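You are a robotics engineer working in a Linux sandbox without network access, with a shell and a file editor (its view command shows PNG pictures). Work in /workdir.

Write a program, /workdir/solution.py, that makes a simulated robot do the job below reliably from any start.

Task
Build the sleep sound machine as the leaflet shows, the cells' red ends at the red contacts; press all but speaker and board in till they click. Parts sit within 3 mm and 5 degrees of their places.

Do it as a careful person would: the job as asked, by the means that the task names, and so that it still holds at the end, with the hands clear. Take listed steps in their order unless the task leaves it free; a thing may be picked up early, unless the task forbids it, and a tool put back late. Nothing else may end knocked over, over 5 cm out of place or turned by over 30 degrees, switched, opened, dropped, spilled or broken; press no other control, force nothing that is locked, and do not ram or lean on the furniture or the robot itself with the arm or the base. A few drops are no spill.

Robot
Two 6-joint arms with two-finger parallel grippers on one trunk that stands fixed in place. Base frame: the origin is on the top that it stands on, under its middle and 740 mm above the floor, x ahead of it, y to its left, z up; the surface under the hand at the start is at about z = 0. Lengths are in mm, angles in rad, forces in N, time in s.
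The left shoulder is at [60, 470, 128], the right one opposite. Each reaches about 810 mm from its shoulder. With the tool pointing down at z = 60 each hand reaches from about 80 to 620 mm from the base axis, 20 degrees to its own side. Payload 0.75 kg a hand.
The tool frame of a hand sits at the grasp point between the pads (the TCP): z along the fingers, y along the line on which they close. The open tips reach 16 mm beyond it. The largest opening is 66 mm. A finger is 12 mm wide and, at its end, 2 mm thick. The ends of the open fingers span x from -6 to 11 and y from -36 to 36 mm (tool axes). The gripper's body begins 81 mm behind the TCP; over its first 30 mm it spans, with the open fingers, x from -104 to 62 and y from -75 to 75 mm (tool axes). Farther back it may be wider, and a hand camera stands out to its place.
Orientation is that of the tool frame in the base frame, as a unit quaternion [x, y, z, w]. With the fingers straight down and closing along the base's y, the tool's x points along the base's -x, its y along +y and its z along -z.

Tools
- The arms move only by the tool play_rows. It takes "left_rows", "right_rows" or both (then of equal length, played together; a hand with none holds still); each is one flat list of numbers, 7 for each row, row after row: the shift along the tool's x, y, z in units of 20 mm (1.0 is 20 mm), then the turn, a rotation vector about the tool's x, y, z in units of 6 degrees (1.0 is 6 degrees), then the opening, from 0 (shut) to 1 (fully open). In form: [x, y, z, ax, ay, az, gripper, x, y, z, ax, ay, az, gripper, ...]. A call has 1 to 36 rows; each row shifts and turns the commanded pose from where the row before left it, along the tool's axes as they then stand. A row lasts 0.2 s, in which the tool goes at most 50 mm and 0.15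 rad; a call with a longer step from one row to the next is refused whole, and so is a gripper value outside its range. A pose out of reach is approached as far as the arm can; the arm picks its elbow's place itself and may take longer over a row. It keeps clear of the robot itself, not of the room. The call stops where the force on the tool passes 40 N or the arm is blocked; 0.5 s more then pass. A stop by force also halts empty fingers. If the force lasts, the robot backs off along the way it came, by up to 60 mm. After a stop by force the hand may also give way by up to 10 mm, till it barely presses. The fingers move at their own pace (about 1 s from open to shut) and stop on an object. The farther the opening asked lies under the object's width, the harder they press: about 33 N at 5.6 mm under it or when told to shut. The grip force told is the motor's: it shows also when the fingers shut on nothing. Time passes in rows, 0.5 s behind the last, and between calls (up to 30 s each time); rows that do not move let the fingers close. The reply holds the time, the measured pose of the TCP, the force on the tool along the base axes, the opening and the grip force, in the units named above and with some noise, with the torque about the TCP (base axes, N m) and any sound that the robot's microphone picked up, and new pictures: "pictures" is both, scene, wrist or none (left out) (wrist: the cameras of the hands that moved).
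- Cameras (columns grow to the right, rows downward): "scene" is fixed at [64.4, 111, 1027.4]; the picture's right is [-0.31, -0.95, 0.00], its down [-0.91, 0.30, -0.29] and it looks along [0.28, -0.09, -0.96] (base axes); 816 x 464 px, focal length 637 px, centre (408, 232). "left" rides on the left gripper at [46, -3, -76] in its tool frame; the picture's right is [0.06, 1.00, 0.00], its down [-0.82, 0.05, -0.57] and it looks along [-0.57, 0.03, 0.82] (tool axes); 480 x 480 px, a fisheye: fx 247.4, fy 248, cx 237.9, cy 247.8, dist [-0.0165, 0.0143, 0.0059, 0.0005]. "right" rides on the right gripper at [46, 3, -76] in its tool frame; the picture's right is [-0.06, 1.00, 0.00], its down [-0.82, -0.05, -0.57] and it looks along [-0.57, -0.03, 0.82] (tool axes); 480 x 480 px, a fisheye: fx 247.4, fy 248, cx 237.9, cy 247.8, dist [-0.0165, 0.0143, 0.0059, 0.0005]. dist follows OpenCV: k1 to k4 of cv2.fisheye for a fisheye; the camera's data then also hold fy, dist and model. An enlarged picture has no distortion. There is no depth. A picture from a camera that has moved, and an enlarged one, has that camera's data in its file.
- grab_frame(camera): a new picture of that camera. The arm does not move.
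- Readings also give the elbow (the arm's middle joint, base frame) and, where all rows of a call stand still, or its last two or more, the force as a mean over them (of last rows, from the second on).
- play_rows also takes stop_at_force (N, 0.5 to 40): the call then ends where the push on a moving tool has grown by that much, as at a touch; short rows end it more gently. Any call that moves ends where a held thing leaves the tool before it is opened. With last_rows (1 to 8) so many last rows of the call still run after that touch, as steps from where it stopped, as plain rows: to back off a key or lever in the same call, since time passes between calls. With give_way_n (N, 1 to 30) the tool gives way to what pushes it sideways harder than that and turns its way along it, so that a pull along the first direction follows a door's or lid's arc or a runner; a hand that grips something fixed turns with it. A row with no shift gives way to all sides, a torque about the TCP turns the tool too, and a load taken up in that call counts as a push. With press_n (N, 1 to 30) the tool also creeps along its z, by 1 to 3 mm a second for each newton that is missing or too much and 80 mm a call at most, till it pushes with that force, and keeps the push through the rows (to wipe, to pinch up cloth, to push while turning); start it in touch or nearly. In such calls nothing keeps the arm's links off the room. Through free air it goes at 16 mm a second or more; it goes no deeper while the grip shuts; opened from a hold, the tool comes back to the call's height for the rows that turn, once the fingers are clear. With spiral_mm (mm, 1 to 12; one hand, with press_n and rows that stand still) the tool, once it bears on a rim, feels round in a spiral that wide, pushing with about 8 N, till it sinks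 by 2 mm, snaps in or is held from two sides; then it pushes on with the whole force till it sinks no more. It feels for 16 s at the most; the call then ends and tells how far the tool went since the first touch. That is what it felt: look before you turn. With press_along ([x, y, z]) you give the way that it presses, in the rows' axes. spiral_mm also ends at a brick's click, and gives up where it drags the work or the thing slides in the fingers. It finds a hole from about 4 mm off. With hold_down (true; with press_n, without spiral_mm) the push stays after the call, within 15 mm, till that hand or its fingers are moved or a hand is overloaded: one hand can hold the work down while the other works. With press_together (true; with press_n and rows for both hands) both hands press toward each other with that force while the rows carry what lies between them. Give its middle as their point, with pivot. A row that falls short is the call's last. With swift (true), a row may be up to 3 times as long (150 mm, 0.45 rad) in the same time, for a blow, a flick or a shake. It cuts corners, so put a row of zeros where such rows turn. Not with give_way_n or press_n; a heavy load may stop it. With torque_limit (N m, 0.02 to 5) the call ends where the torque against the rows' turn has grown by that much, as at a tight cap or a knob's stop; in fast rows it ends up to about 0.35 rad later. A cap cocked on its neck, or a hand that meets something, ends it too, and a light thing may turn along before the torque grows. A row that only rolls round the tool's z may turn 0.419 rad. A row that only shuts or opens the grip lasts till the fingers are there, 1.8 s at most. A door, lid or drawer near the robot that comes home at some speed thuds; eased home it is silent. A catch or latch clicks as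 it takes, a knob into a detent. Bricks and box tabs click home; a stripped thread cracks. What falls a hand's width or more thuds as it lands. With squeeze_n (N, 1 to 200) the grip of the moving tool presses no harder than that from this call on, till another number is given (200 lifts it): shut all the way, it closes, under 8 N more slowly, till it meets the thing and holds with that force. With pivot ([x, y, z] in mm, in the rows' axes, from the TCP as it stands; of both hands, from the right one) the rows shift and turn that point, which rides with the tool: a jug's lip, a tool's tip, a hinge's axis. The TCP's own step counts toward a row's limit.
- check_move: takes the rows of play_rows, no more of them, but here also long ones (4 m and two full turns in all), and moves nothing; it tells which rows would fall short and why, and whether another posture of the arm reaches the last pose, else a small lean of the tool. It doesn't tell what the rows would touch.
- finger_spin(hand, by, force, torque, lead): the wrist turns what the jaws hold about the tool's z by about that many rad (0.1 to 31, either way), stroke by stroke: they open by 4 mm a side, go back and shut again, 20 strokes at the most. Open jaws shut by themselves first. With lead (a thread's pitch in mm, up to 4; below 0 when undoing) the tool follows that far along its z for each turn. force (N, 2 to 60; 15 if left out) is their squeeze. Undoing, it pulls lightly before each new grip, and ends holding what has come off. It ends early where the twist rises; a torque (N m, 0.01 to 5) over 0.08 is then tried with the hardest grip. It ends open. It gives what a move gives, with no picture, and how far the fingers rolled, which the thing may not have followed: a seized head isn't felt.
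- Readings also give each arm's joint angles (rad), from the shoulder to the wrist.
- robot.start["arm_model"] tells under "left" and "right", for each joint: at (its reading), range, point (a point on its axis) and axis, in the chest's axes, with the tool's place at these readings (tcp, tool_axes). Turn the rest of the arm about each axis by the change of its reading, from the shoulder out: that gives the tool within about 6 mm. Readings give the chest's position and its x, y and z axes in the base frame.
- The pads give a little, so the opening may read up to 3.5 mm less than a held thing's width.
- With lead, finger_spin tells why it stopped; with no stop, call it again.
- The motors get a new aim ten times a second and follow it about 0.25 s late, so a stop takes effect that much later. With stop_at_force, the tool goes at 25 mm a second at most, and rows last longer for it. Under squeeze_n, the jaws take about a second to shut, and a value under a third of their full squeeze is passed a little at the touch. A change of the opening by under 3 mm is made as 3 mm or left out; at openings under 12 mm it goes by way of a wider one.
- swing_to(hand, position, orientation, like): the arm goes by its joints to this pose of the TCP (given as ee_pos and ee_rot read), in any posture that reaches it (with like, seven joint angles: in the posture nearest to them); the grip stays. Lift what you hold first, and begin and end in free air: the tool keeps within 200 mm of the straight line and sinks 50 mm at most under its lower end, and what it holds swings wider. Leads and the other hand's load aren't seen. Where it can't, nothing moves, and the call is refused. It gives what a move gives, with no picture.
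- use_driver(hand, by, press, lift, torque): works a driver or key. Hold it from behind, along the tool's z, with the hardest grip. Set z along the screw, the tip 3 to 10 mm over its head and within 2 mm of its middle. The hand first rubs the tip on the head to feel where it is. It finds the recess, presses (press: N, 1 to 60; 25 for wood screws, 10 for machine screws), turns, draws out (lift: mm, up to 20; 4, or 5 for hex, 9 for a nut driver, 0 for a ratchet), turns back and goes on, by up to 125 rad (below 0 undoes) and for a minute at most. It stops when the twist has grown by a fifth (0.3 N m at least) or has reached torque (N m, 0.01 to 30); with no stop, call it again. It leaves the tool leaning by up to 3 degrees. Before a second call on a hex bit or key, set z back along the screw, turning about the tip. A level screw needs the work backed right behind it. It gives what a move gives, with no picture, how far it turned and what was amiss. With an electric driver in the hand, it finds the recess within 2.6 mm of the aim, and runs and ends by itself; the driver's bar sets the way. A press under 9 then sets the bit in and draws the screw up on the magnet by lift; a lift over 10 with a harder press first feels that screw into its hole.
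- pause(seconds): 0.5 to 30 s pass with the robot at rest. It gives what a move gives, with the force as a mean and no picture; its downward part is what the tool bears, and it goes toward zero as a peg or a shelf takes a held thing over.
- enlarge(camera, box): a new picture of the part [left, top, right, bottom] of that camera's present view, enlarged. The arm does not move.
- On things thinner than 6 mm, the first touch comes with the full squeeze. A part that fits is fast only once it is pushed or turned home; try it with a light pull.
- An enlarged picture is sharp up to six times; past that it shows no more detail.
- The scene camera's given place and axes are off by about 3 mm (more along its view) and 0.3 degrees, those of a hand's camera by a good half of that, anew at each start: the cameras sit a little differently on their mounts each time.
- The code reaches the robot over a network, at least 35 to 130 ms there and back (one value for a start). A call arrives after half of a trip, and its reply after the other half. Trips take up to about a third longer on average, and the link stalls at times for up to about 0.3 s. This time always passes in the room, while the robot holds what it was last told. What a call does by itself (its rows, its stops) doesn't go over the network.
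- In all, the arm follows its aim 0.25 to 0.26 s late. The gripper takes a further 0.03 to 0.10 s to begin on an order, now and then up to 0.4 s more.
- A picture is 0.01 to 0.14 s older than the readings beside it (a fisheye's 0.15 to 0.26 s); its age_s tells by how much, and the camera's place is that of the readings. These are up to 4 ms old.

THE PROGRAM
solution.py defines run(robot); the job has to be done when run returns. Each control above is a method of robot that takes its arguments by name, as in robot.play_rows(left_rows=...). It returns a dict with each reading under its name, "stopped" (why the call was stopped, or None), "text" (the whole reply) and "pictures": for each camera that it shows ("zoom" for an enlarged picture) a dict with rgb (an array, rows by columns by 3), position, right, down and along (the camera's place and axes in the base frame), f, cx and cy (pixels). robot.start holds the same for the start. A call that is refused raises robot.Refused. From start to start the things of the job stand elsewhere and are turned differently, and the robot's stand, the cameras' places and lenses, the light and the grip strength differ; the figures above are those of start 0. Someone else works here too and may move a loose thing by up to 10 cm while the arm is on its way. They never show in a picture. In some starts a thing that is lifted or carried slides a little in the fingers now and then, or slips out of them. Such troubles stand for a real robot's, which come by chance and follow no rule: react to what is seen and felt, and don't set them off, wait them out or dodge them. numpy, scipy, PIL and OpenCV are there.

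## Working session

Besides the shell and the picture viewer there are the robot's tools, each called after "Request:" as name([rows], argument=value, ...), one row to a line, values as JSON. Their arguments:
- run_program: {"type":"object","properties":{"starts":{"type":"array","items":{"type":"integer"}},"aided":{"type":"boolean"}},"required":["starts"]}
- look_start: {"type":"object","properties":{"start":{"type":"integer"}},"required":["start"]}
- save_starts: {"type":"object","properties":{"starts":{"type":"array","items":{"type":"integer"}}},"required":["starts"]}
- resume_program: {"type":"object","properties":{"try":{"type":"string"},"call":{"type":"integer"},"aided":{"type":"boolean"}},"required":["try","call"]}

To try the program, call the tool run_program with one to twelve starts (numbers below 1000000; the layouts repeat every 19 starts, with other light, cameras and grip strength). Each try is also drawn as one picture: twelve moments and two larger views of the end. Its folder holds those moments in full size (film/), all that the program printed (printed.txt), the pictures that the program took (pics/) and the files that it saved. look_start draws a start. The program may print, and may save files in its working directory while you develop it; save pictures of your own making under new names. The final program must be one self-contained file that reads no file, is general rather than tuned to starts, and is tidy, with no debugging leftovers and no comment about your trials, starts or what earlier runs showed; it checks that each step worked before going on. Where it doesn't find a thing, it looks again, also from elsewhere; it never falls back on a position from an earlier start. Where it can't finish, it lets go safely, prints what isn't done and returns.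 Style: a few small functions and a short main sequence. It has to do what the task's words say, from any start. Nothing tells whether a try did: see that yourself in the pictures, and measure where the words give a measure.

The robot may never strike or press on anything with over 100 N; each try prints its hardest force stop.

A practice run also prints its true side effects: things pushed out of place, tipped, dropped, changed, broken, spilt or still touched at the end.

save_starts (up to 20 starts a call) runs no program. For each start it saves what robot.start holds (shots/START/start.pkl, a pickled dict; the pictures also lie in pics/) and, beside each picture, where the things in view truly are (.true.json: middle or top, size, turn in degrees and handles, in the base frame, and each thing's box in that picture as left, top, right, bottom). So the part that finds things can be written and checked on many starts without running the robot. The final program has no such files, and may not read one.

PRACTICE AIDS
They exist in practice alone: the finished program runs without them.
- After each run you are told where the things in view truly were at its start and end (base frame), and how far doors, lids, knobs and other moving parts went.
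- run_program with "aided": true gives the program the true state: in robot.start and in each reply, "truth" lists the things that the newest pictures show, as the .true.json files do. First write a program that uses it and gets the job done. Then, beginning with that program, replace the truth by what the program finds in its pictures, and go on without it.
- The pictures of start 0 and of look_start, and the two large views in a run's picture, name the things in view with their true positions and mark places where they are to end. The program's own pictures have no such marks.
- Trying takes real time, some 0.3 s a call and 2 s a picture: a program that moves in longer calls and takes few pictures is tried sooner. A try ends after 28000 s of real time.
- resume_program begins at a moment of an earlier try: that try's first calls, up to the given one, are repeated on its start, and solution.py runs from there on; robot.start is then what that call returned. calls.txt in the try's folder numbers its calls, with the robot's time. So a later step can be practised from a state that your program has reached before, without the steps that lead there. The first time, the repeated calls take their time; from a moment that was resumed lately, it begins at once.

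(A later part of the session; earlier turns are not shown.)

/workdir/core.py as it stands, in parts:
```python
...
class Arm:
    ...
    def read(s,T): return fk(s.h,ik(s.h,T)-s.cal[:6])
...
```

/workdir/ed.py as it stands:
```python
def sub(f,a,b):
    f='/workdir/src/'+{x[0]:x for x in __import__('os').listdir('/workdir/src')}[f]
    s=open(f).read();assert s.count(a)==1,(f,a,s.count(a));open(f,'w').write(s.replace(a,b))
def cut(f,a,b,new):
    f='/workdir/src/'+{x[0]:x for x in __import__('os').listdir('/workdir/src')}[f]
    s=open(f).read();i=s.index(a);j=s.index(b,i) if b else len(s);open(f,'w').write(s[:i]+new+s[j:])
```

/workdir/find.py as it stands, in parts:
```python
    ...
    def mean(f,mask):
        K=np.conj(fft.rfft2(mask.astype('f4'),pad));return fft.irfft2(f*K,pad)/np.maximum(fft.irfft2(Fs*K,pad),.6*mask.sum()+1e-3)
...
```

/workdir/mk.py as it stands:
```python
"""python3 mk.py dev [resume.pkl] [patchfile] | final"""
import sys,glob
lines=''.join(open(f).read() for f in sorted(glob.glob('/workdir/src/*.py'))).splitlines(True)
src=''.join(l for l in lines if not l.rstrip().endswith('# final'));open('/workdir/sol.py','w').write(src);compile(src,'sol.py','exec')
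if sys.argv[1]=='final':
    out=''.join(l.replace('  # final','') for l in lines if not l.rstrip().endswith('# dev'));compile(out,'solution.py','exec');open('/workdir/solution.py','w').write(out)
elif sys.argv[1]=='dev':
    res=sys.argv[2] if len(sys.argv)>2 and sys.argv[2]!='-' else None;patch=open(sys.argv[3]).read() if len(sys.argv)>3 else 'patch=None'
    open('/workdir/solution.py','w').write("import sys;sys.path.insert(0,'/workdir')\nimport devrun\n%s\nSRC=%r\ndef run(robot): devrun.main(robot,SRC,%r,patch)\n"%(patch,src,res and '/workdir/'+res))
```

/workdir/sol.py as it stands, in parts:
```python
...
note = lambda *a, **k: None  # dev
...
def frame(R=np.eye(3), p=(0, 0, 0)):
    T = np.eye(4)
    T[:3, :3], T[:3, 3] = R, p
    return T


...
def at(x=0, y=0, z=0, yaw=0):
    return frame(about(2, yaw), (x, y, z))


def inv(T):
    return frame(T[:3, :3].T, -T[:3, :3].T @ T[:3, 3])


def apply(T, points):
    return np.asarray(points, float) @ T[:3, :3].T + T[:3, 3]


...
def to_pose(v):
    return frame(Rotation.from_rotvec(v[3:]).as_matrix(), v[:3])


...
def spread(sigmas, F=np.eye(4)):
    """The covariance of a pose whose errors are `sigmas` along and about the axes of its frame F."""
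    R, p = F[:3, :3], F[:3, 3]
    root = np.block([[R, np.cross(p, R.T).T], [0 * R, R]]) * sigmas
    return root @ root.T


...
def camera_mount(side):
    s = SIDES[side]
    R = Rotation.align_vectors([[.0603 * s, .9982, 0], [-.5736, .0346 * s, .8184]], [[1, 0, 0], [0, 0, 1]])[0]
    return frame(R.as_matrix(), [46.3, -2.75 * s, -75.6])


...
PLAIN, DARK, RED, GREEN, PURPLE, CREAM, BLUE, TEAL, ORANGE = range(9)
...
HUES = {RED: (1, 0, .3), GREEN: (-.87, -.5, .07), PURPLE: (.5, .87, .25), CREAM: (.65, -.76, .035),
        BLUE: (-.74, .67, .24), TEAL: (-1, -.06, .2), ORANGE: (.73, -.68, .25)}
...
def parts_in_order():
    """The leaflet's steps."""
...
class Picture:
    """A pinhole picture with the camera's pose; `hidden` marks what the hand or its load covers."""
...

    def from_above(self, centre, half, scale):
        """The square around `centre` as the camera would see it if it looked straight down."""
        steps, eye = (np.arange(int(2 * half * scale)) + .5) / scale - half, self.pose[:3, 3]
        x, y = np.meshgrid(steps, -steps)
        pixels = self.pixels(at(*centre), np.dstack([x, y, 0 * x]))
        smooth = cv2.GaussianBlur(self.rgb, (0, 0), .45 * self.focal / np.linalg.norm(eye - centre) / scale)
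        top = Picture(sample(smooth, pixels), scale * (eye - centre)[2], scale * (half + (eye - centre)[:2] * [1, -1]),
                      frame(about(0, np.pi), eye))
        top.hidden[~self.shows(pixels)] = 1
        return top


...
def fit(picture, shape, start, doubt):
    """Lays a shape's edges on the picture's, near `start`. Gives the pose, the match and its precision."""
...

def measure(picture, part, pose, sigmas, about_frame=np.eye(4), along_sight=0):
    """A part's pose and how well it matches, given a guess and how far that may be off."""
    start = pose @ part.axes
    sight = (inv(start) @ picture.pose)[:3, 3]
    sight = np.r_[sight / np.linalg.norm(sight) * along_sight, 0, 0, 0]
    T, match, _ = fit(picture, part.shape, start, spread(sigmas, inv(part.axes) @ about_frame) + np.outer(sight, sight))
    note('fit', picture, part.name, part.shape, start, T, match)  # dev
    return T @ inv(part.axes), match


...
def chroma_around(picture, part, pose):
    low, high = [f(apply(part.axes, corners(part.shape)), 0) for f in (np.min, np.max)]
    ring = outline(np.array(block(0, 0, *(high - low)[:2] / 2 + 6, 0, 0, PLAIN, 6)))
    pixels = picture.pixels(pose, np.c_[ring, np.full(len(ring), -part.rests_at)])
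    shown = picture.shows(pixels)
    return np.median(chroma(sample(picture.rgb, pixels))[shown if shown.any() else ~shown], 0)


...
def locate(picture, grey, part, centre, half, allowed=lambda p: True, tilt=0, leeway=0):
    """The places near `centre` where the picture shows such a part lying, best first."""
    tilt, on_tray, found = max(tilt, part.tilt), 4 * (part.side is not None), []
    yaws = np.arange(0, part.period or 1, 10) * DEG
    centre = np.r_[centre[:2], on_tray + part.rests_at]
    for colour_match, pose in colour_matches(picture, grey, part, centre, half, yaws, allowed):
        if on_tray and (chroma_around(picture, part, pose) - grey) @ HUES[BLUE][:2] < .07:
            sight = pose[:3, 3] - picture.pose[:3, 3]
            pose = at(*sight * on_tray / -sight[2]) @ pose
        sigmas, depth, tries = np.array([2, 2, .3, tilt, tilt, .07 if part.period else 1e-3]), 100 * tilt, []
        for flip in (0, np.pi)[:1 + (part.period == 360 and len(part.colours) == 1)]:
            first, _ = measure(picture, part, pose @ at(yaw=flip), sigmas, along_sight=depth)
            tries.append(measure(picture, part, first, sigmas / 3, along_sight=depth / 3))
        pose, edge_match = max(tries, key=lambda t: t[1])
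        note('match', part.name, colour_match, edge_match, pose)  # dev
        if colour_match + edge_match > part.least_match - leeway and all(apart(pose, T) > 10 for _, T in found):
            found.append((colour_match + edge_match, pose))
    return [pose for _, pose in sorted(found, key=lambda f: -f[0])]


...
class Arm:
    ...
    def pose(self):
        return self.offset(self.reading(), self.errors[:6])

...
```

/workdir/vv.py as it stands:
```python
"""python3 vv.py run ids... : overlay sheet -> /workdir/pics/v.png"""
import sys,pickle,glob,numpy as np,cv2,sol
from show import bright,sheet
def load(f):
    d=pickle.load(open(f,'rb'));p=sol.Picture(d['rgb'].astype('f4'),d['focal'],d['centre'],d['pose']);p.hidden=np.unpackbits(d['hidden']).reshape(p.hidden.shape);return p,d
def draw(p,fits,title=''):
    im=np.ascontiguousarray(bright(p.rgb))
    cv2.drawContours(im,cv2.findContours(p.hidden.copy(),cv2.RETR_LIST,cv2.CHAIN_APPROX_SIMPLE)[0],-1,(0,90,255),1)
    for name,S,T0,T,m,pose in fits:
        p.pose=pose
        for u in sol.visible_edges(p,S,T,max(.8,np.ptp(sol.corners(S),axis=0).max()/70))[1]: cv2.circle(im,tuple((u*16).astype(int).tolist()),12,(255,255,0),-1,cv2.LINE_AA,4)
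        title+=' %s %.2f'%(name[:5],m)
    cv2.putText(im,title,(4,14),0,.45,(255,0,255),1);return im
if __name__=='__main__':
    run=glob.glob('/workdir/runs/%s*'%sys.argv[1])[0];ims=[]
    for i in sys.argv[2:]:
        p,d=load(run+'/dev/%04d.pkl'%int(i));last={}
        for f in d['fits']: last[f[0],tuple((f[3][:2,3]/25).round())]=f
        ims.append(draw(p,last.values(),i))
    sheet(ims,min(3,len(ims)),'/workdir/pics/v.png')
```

View /workdir/runs/033_start16/film.png

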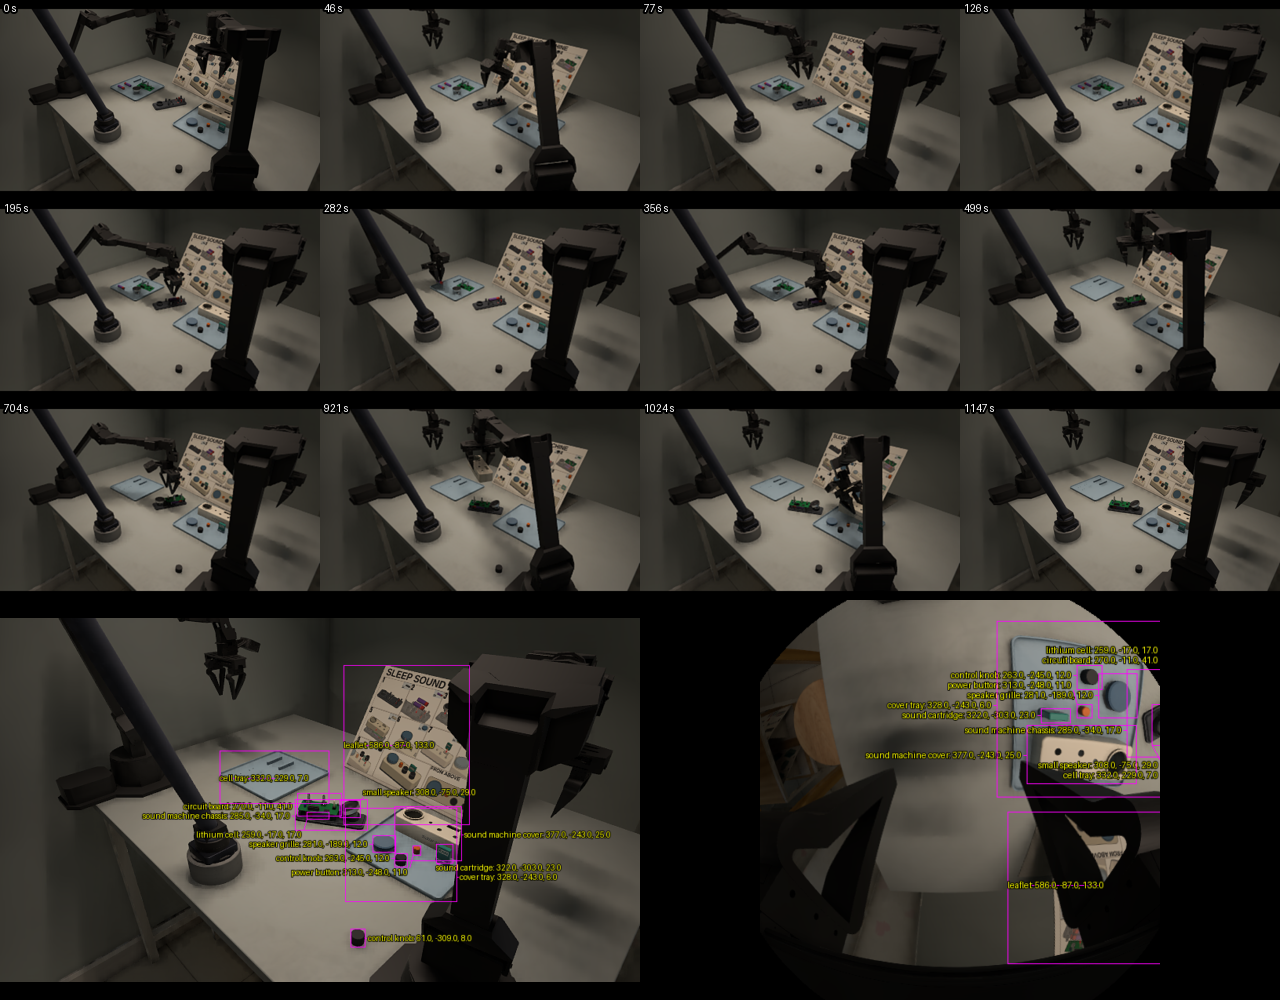

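```bash
cd /workdir; sed -n '/===== 4/,$p' runs/033_start16/log.txt | cut -c1-130 | grep -v "settle" | awk '!/  fit/ || ($2!=p){print} {p=$2}' | sed -n '/fit 269\|match 270\|match 271/,$p' | grep -v "plan cover\|match" | head -20; grep -n "cal \|fit 186\|fit 37" runs/033_start16/log.txt | cut -c1-200 | head; python3 vv.py 033_start16 186 189 191 195 212 255
```

```text
  plan chassis 0.0 axis [-0.  0. -1.] w 58
   [272] heard: thud
  fit 273 chassis 0.12 [0.21 0.51 0.07 0.01 0.02 0.  ]
cover: the chassis is no longer under the hand
  survey [ 386.47 -247.81] [('knob', 388, -75), ('cover', 387, -248), ('grille', 285, -194), ('cartridge', 325, -309), ('button', 
  plan chassis 0.0 axis [-0.  0. -1.] w 58
  fit 286 chassis 0.60 [ 0.21 -0.03 -0.09  0.45 -0.09 -0.1 ]
   grasp [ 0.39  0.54 -0.49]
   width 57.2
  push 3 [-33.11  47.56  -2.67   0.04  -0.41   0.88] F [ 1.5  1.8 10.4] 57.2
  survey [ 386.55 -247.82] [('knob', 388, -75), ('cover', 387, -248), ('grille', 285, -194), ('cartridge', 325, -309), ('button', 
  fit 307 cover 0.90 [ 0.12 -0.01 -0.19 -0.   -0.03 -0.  ]
   grasp [-0.33  0.14  1.12]
   width 56.9
  fit 313 cover 0.78 [-0.24 -0.21  0.92 -0.33 -0.27  0.17]
  held [-0.37  0.06 -0.88 -0.26  0.23 -0.16] 0.78
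  fit 315 cover 0.79 [-0.    0.07  0.    0.02 -0.02 -0.08]
  held [-0.01 -0.06 -0.01  0.02  0.02  0.08] 0.79
  fit 316 chassis 0.07 [-0.56  2.63  0.05  0.02 -0.01 -1.45]
  fit 322 cover 0.76 [ 0.42 -0.05  0.07 -0.08  0.32  0.01]
7:  fit 5 cal 0.98 [ 0.17 -0.02 -0.09 -0.15 -0.09  0.08]
8:  fit 7 cal 0.99 [-0.02  0.05 -0.13  0.02 -0.06  0.06]
9:  fit 9 cal 1.00 [-0.06  0.16  0.34  0.43  0.18 -0.03]
10:  fit 11 cal 1.01 [ 0.04 -0.13  0.2  -0.13 -0.06  0.03]
11:  fit 13 cal 1.01 [-0.24  0.03  0.08  0.03 -0.03 -0.05]
12:  fit 15 cal 0.82 [ 0.07 -0.34 -0.19 -0.16  0.13  0.02]
13:  fit 17 cal 0.90 [ 0.1   0.15 -0.11  0.    0.03 -0.08]
14:  fit 19 cal 0.97 [-0.11  0.    0.06 -0.22  0.05 -0.06]
15:cal [-0.01  0.3  -2.68 -0.51  1.42] [ 0.52  0.36 -4.54] [ 0.22 -0.01 -0.01] [336.33 -24.31] -25.7 rms [0.74 0.49 1.23 0.63 0.57 0.91 0.63 0.69 0.6  0.82]
22:  fit 24 cal 0.90 [-0.13 -0.14 -0.01  0.08  0.16 -0.09]
```

View /workdir/pics/v.png

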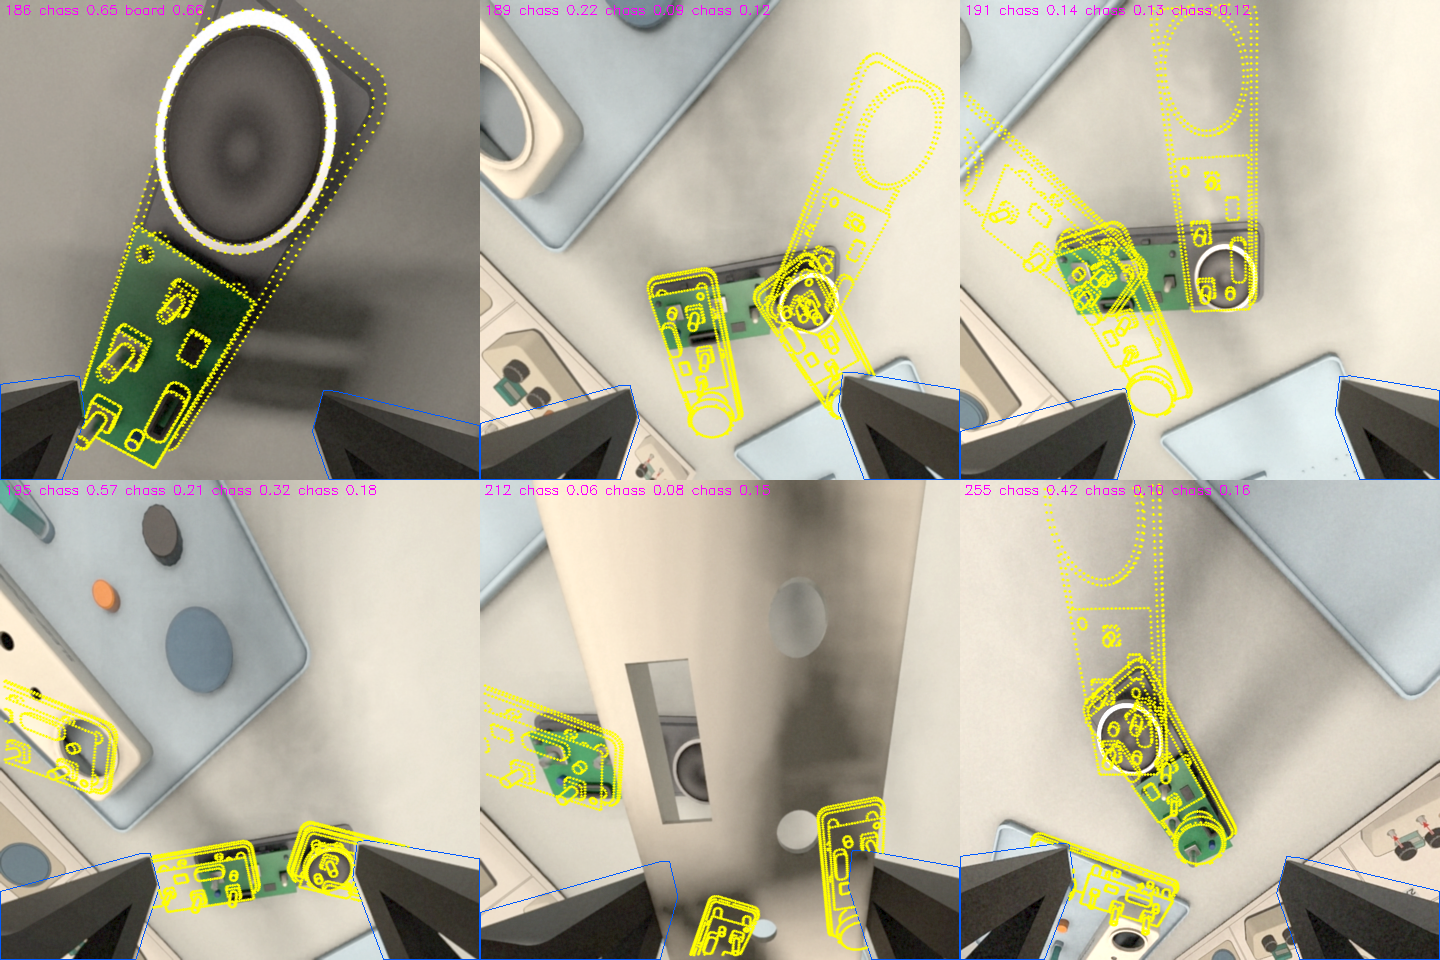

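```bash
cd /workdir; python3 - <<'E'
from ed import *
sub('c','''    def from_above(self''','''    def shrunk(self, factor):
        size = [round(n / factor) for n in self.rgb.shape[1::-1]]
        scale = size[0] / self.rgb.shape[1]
        small = Picture(cv2.resize(self.rgb, size, interpolation=cv2.INTER_AREA), self.focal * scale,
                        (self.centre + .5) * scale, self.pose)
        small.hidden = cv2.resize(self.hidden, size, interpolation=cv2.INTER_NEAREST_EXACT)
        return small

    def from_above(self''')
E
python3 mk.py sol; cat > th.py <<'E'
import glob,pickle,re,sys,numpy as np,cv2,sol,time,collections
from sol import inv,at,to_pose,to_vector
from vv import load
np.set_printoptions(suppress=True,precision=2,linewidth=200)
P={p.name:p for p in sol.parts_in_order()}
def cases(pat):
    for run in sorted(sum([glob.glob('runs/%s*'%a) for a in pat],[])):
        L=open(run+'/log.txt').read()
        ids=re.findall(r'  fit (\d+) (\w+) .*\n(?:  slid.*\n)?  held',L)
        for k,(i,name) in enumerate(ids):
            yield run,int(i),name
if __name__=='__main__':
    rng=np.random.default_rng(0);R=collections.defaultdict(list)
    for n,(run,i,name) in enumerate(cases(['030','033'])):
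        if n%3!=int(sys.argv[1]) or (run[-2:]=='11' and i>340): continue
        p,d=load(run+'/dev/%04d.pkl'%i);part=P[name];T=max(d['fits'][-2:],key=lambda f:f[4])[3]@inv(part.axes)
        tool=p.pose@inv(sol.camera_mount(d['side'])@to_pose(d['errors'][6:12]));g=sol.apply(T,part.grips[0][0]);pads=inv(T)@sol.frame(tool[:3,:3],g)
        ppm=p.focal/np.linalg.norm(g-p.pose[:3,3])
        a=rng.uniform(0,6.3);start=T@pads@to_pose([6*np.cos(a),0,6*np.sin(a),0,rng.uniform(-.2,.2),0])@inv(pads)
        for key,(wide,fine) in dict(old=(99,99),a=(3,99),b=(3,6),c=(2,5),d=(3,4)).items():
            pw,pf=[p.shrunk(max(1,ppm/x)) for x in (wide,fine)]
            X0,m0=sol.measure(pf,part,T,[.7,.3,.5,.008,.015,.01],pads)
            X,_=sol.measure(pw,part,start,[4,.3,4,.01,.12,.02],pads)
            X,m=sol.measure(pf,part,X,[.7,.3,.7,.008,.03,.01],pads)
            _,mb=sol.measure(pf,part,start,[.7,.3,.5,.008,.015,.01],pads)
            R[name,key].append((np.linalg.norm((X-T)[:2,3]),abs((X-T)[2,3]),m0,m/m0,mb,np.linalg.norm((X0-T)[:3,3])))
    for k in sorted(R):
        v=np.array(R[k]);print(k,len(v),'ok1 %.2f ok2 %.2f z90 %.1f'%((v[:,0]<1).mean(),(v[:,0]<2).mean(),np.percentile(v[:,1],90)),'m0 min %.2f med %.2f'%(v[:,2].min(),np.median(v[:,2])),'ratio min %.2f'%v[:,3].min(),'bad max %.2f med %.2f'%(v[:,4].max(),np.median(v[:,4])),'d %.2f'%np.median(v[:,5]))
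E
time python3 th.py 1
```

```text
('board', 'a') 13 ok1 1.00 ok2 1.00 z90 0.0 m0 min 0.43 med 0.69 ratio min 0.98 bad max 0.52 med 0.27 d 0.00
('board', 'b') 13 ok1 1.00 ok2 1.00 z90 0.0 m0 min 0.43 med 0.69 ratio min 0.98 bad max 0.52 med 0.27 d 0.00
('board', 'c') 13 ok1 1.00 ok2 1.00 z90 0.0 m0 min 0.43 med 0.69 ratio min 0.99 bad max 0.52 med 0.27 d 0.00
('board', 'd') 13 ok1 1.00 ok2 1.00 z90 0.0 m0 min 0.46 med 0.70 ratio min 1.00 bad max 0.53 med 0.27 d 0.03
('board', 'old') 13 ok1 1.00 ok2 1.00 z90 0.0 m0 min 0.43 med 0.69 ratio min 0.96 bad max 0.52 med 0.27 d 0.00
('button', 'a') 12 ok1 0.50 ok2 0.75 z90 9.5 m0 min 0.66 med 0.92 ratio min 0.15 bad max 0.54 med 0.24 d 0.00
('button', 'b') 12 ok1 0.50 ok2 0.75 z90 9.8 m0 min 0.85 med 1.04 ratio min 0.21 bad max 0.79 med 0.27 d 0.08
('button', 'c') 12 ok1 0.50 ok2 0.67 z90 6.4 m0 min 0.78 med 0.97 ratio min 0.18 bad max 0.81 med 0.26 d 0.11
('button', 'd') 12 ok1 0.50 ok2 0.75 z90 9.2 m0 min 0.68 med 0.90 ratio min 0.25 bad max 0.72 med 0.28 d 0.19
('button', 'old') 12 ok1 0.17 ok2 0.25 z90 8.8 m0 min 0.66 med 0.92 ratio min 0.22 bad max 0.54 med 0.24 d 0.00
('cartridge', 'a') 12 ok1 0.42 ok2 0.50 z90 11.5 m0 min 0.45 med 0.89 ratio min 0.53 bad max 0.61 med 0.38 d 0.01
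('cartridge', 'b') 12 ok1 0.42 ok2 0.50 z90 12.0 m0 min 0.57 med 0.90 ratio min 0.59 bad max 0.86 med 0.41 d 0.10
('cartridge', 'c') 12 ok1 0.42 ok2 0.50 z90 11.1 m0 min 0.59 med 0.92 ratio min 0.60 bad max 0.93 med 0.43 d 0.11
('cartridge', 'd') 12 ok1 0.42 ok2 0.58 z90 11.7 m0 min 0.64 med 0.91 ratio min 0.68 bad max 0.98 med 0.44 d 0.15
('cartridge', 'old') 12 ok1 0.42 ok2 0.42 z90 10.3 m0 min 0.45 med 0.89 ratio min 0.26 bad max 0.61 med 0.38 d 0.01
('cell', 'a') 28 ok1 0.86 ok2 0.89 z90 2.9 m0 min 0.49 med 0.68 ratio min 0.41 bad max 0.55 med 0.31 d 0.01
('cell', 'b') 28 ok1 0.93 ok2 0.93 z90 2.7 m0 min 0.50 med 0.74 ratio min 0.43 bad max 0.69 med 0.34 d 0.12
('cell', 'c') 28 ok1 0.79 ok2 0.82 z90 3.7 m0 min 0.51 med 0.77 ratio min 0.45 bad max 0.76 med 0.39 d 0.20
('cell', 'd') 28 ok1 0.86 ok2 0.93 z90 3.2 m0 min 0.57 med 0.83 ratio min 0.46 bad max 0.80 med 0.44 d 0.26
('cell', 'old') 28 ok1 0.39 ok2 0.43 z90 3.0 m0 min 0.49 med 0.68 ratio min 0.34 bad max 0.55 med 0.31 d 0.01
('cover', 'a') 16 ok1 1.00 ok2 1.00 z90 0.0 m0 min 0.69 med 0.77 ratio min 1.00 bad max 0.60 med 0.28 d 0.00
('cover', 'b') 16 ok1 1.00 ok2 1.00 z90 0.0 m0 min 0.69 med 0.77 ratio min 1.00 bad max 0.60 med 0.28 d 0.00
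('cover', 'c') 16 ok1 1.00 ok2 1.00 z90 0.0 m0 min 0.69 med 0.77 ratio min 1.00 bad max 0.60 med 0.28 d 0.00
('cover', 'd') 16 ok1 1.00 ok2 1.00 z90 0.0 m0 min 0.69 med 0.77 ratio min 1.00 bad max 0.60 med 0.28 d 0.00
('cover', 'old') 16 ok1 1.00 ok2 1.00 z90 0.0 m0 min 0.69 med 0.77 ratio min 1.00 bad max 0.60 med 0.28 d 0.00
('grille', 'a') 12 ok1 0.42 ok2 0.92 z90 2.7 m0 min 0.54 med 0.69 ratio min 0.64 bad max 0.77 med 0.24 d 0.01
('grille', 'b') 12 ok1 0.42 ok2 1.00 z90 2.6 m0 min 0.58 med 0.71 ratio min 0.66 bad max 0.80 med 0.25 d 0.03
('grille', 'c') 12 ok1 0.42 ok2 0.92 z90 2.7 m0 min 0.61 med 0.75 ratio min 0.52 bad max 0.83 med 0.27 d 0.09
('grille', 'd') 12 ok1 0.42 ok2 1.00 z90 3.0 m0 min 0.68 med 0.78 ratio min 0.66 bad max 0.87 med 0.27 d 0.17
('grille', 'old') 12 ok1 0.42 ok2 0.50 z90 6.7 m0 min 0.54 med 0.69 ratio min 0.40 bad max 0.77 med 0.24 d 0.01
('knob', 'a') 23 ok1 0.78 ok2 0.78 z90 8.3 m0 min 0.30 med 0.60 ratio min 0.44 bad max 0.48 med 0.11 d 0.02
('knob', 'b') 23 ok1 0.74 ok2 0.78 z90 8.5 m0 min 0.44 med 0.81 ratio min 0.53 bad max 0.67 med 0.17 d 0.21
('knob', 'c') 23 ok1 0.61 ok2 0.74 z90 7.5 m0 min 0.50 med 0.88 ratio min 0.34 bad max 1.18 med 0.18 d 0.31
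('knob', 'd') 23 ok1 0.74 ok2 0.78 z90 8.6 m0 min 0.58 med 0.95 ratio min 0.47 bad max 1.30 med 0.18 d 0.40
('knob', 'old') 23 ok1 0.35 ok2 0.48 z90 10.1 m0 min 0.30 med 0.60 ratio min 0.05 bad max 0.48 med 0.11 d 0.02
('speaker', 'a') 13 ok1 0.77 ok2 0.77 z90 2.8 m0 min 0.90 med 1.02 ratio min 0.45 bad max 0.47 med 0.18 d 0.00
('speaker', 'b') 13 ok1 0.77 ok2 0.77 z90 2.7 m0 min 0.95 med 1.10 ratio min 0.43 bad max 0.50 med 0.19 d 0.01
('speaker', 'c') 13 ok1 0.85 ok2 0.85 z90 2.7 m0 min 0.98 med 1.14 ratio min 0.48 bad max 0.53 med 0.21 d 0.02
('speaker', 'd') 13 ok1 0.77 ok2 0.77 z90 2.6 m0 min 0.99 med 1.18 ratio min 0.41 bad max 0.65 med 0.24 d 0.06
('speaker', 'old') 13 ok1 0.54 ok2 0.62 z90 5.8 m0 min 0.90 med 1.02 ratio min 0.29 bad max 0.47 med 0.18 d 0.00
real	5m22.694s
user	9m10.960s
sys	0m5.068s
```

```bash
cd /workdir; python3 - <<'E'
from ed import *
cut('c','def measure(picture','    note(','''def measure(picture, part, pose, sigmas, about_frame=np.eye(4), shift=(0, 0, 0)):
    """A part's pose and how well it matches, given a guess, how far that may be off, and a likely shift."""
    start = pose @ part.axes
    shift = np.r_[shift @ start[:3, :3], 0, 0, 0]
    T, match, _ = fit(picture, part.shape, start, spread(sigmas, inv(part.axes) @ about_frame) + np.outer(shift, shift))
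''')
sub('c','''        if on_tray and (chroma_around(picture, part, pose) - grey) @ HUES[BLUE][:2] < .07:
            sight = pose[:3, 3] - picture.pose[:3, 3]
''','''        sight = pose[:3, 3] - picture.pose[:3, 3]
        if on_tray and (chroma_around(picture, part, pose) - grey) @ HUES[BLUE][:2] < .07:
''')
sub('c','''        sigmas, depth, tries = np.array([2, 2, .3, tilt, tilt, .07 if part.period else 1e-3]), 100 * tilt, []
''','''        sigmas, tries = np.array([2, 2, .3, tilt, tilt, .07 if part.period else 1e-3]), []
        depth = 100 * tilt * sight / np.linalg.norm(sight)
''')
sub('c','sigmas, along_sight=depth)','sigmas, shift=depth)')
sub('c','along_sight=depth / 3','shift=depth / 3')
E
python3 mk.py sol; cat > th2.py <<'E'
from th import *
rng=np.random.default_rng(0);R=collections.defaultdict(list);N=[.5,.3,.4,.008,.015,.01]
for n,(run,i,name) in enumerate(cases(['030','033'])):
    if n%3!=int(sys.argv[1]) or (run[-2:]=='11' and i>340) or name in('cover',): continue
    p,d=load(run+'/dev/%04d.pkl'%i);part=P[name];T=max(d['fits'][-2:],key=lambda f:f[4])[3]@inv(part.axes)
    tool=p.pose@inv(sol.camera_mount(d['side'])@to_pose(d['errors'][6:12]));g=sol.apply(T,part.grips[0][0]);pads=inv(T)@sol.frame(tool[:3,:3],g)
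    ppm=p.focal/np.linalg.norm(g-p.pose[:3,3]);pw,pf=[p.shrunk(max(1,ppm/x)) for x in (3,6)];H=np.cross(tool[:3,1],sol.UP)
    T,m0=sol.measure(pf,part,T,N,pads);turn=lambda a:T@pads@to_pose([0,0,0,0,a,0])@inv(pads)
    for key,(start,way,pitch) in dict(down=(at(z=rng.uniform(2,7))@turn(rng.normal()*.02),sol.UP,.08),pitch=(turn(rng.uniform(-.17,.17)),sol.UP,.08),side=(at(*H*rng.uniform(-6,6))@T,H,.02),none=(T,sol.UP,.08)).items():
        X,_=sol.measure(pw,part,start,[.5,.3,.4,.01,pitch,.02],pads,4*way)
        X,m=sol.measure(pf,part,X,N,pads);Y,mb=sol.measure(pf,part,start,N,pads)
        if m<1.1*mb+.03: X,m=Y,mb
        R[name,key].append((np.linalg.norm((X-T)[:2,3]),abs((X-T)[2,3]),m/m0,m))
for k in sorted(R):
    v=np.array(R[k]);print(k,len(v),'ok1 %.2f ok2 %.2f z90 %.1f'%((v[:,0]<1).mean(),(v[:,0]<2).mean(),np.percentile(v[:,1],90)),'bad:',v[v[:,0]>1.5][:3].round(1).tolist())
E
time python3 th2.py 1
```

```text
('board', 'down') 13 ok1 1.00 ok2 1.00 z90 0.5 bad: []
('board', 'none') 13 ok1 1.00 ok2 1.00 z90 0.0 bad: []
('board', 'pitch') 13 ok1 1.00 ok2 1.00 z90 0.0 bad: []
('board', 'side') 13 ok1 1.00 ok2 1.00 z90 0.0 bad: []
('button', 'down') 12 ok1 1.00 ok2 1.00 z90 0.3 bad: []
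('button', 'none') 12 ok1 1.00 ok2 1.00 z90 0.0 bad: []
('button', 'pitch') 12 ok1 0.92 ok2 1.00 z90 0.1 bad: []
('button', 'side') 12 ok1 1.00 ok2 1.00 z90 0.1 bad: []
('cartridge', 'down') 12 ok1 1.00 ok2 1.00 z90 1.1 bad: []
('cartridge', 'none') 12 ok1 1.00 ok2 1.00 z90 0.0 bad: []
('cartridge', 'pitch') 12 ok1 0.83 ok2 0.92 z90 0.5 bad: [[1.6, 0.5, 1.0, 1.3], [2.1, 0.6, 0.9, 1.0]]
('cartridge', 'side') 12 ok1 0.92 ok2 1.00 z90 0.5 bad: [[1.6, 0.5, 1.0, 1.3]]
('cell', 'down') 28 ok1 0.96 ok2 1.00 z90 2.5 bad: []
('cell', 'none') 28 ok1 1.00 ok2 1.00 z90 0.2 bad: []
('cell', 'pitch') 28 ok1 1.00 ok2 1.00 z90 0.9 bad: []
('cell', 'side') 28 ok1 0.96 ok2 1.00 z90 0.6 bad: []
('grille', 'down') 12 ok1 1.00 ok2 1.00 z90 0.3 bad: []
('grille', 'none') 12 ok1 1.00 ok2 1.00 z90 0.0 bad: []
('grille', 'pitch') 12 ok1 1.00 ok2 1.00 z90 0.2 bad: []
('grille', 'side') 12 ok1 0.92 ok2 1.00 z90 0.3 bad: []
('knob', 'down') 23 ok1 1.00 ok2 1.00 z90 0.5 bad: []
('knob', 'none') 23 ok1 1.00 ok2 1.00 z90 0.1 bad: []
('knob', 'pitch') 23 ok1 0.96 ok2 1.00 z90 0.1 bad: []
('knob', 'side') 23 ok1 1.00 ok2 1.00 z90 0.1 bad: []
('speaker', 'down') 13 ok1 1.00 ok2 1.00 z90 0.0 bad: []
('speaker', 'none') 13 ok1 1.00 ok2 1.00 z90 0.0 bad: []
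('speaker', 'pitch') 13 ok1 1.00 ok2 1.00 z90 0.0 bad: []
('speaker', 'side') 13 ok1 1.00 ok2 1.00 z90 0.0 bad: []
real	2m51.033s
user	4m41.077s
sys	0m1.235s
```

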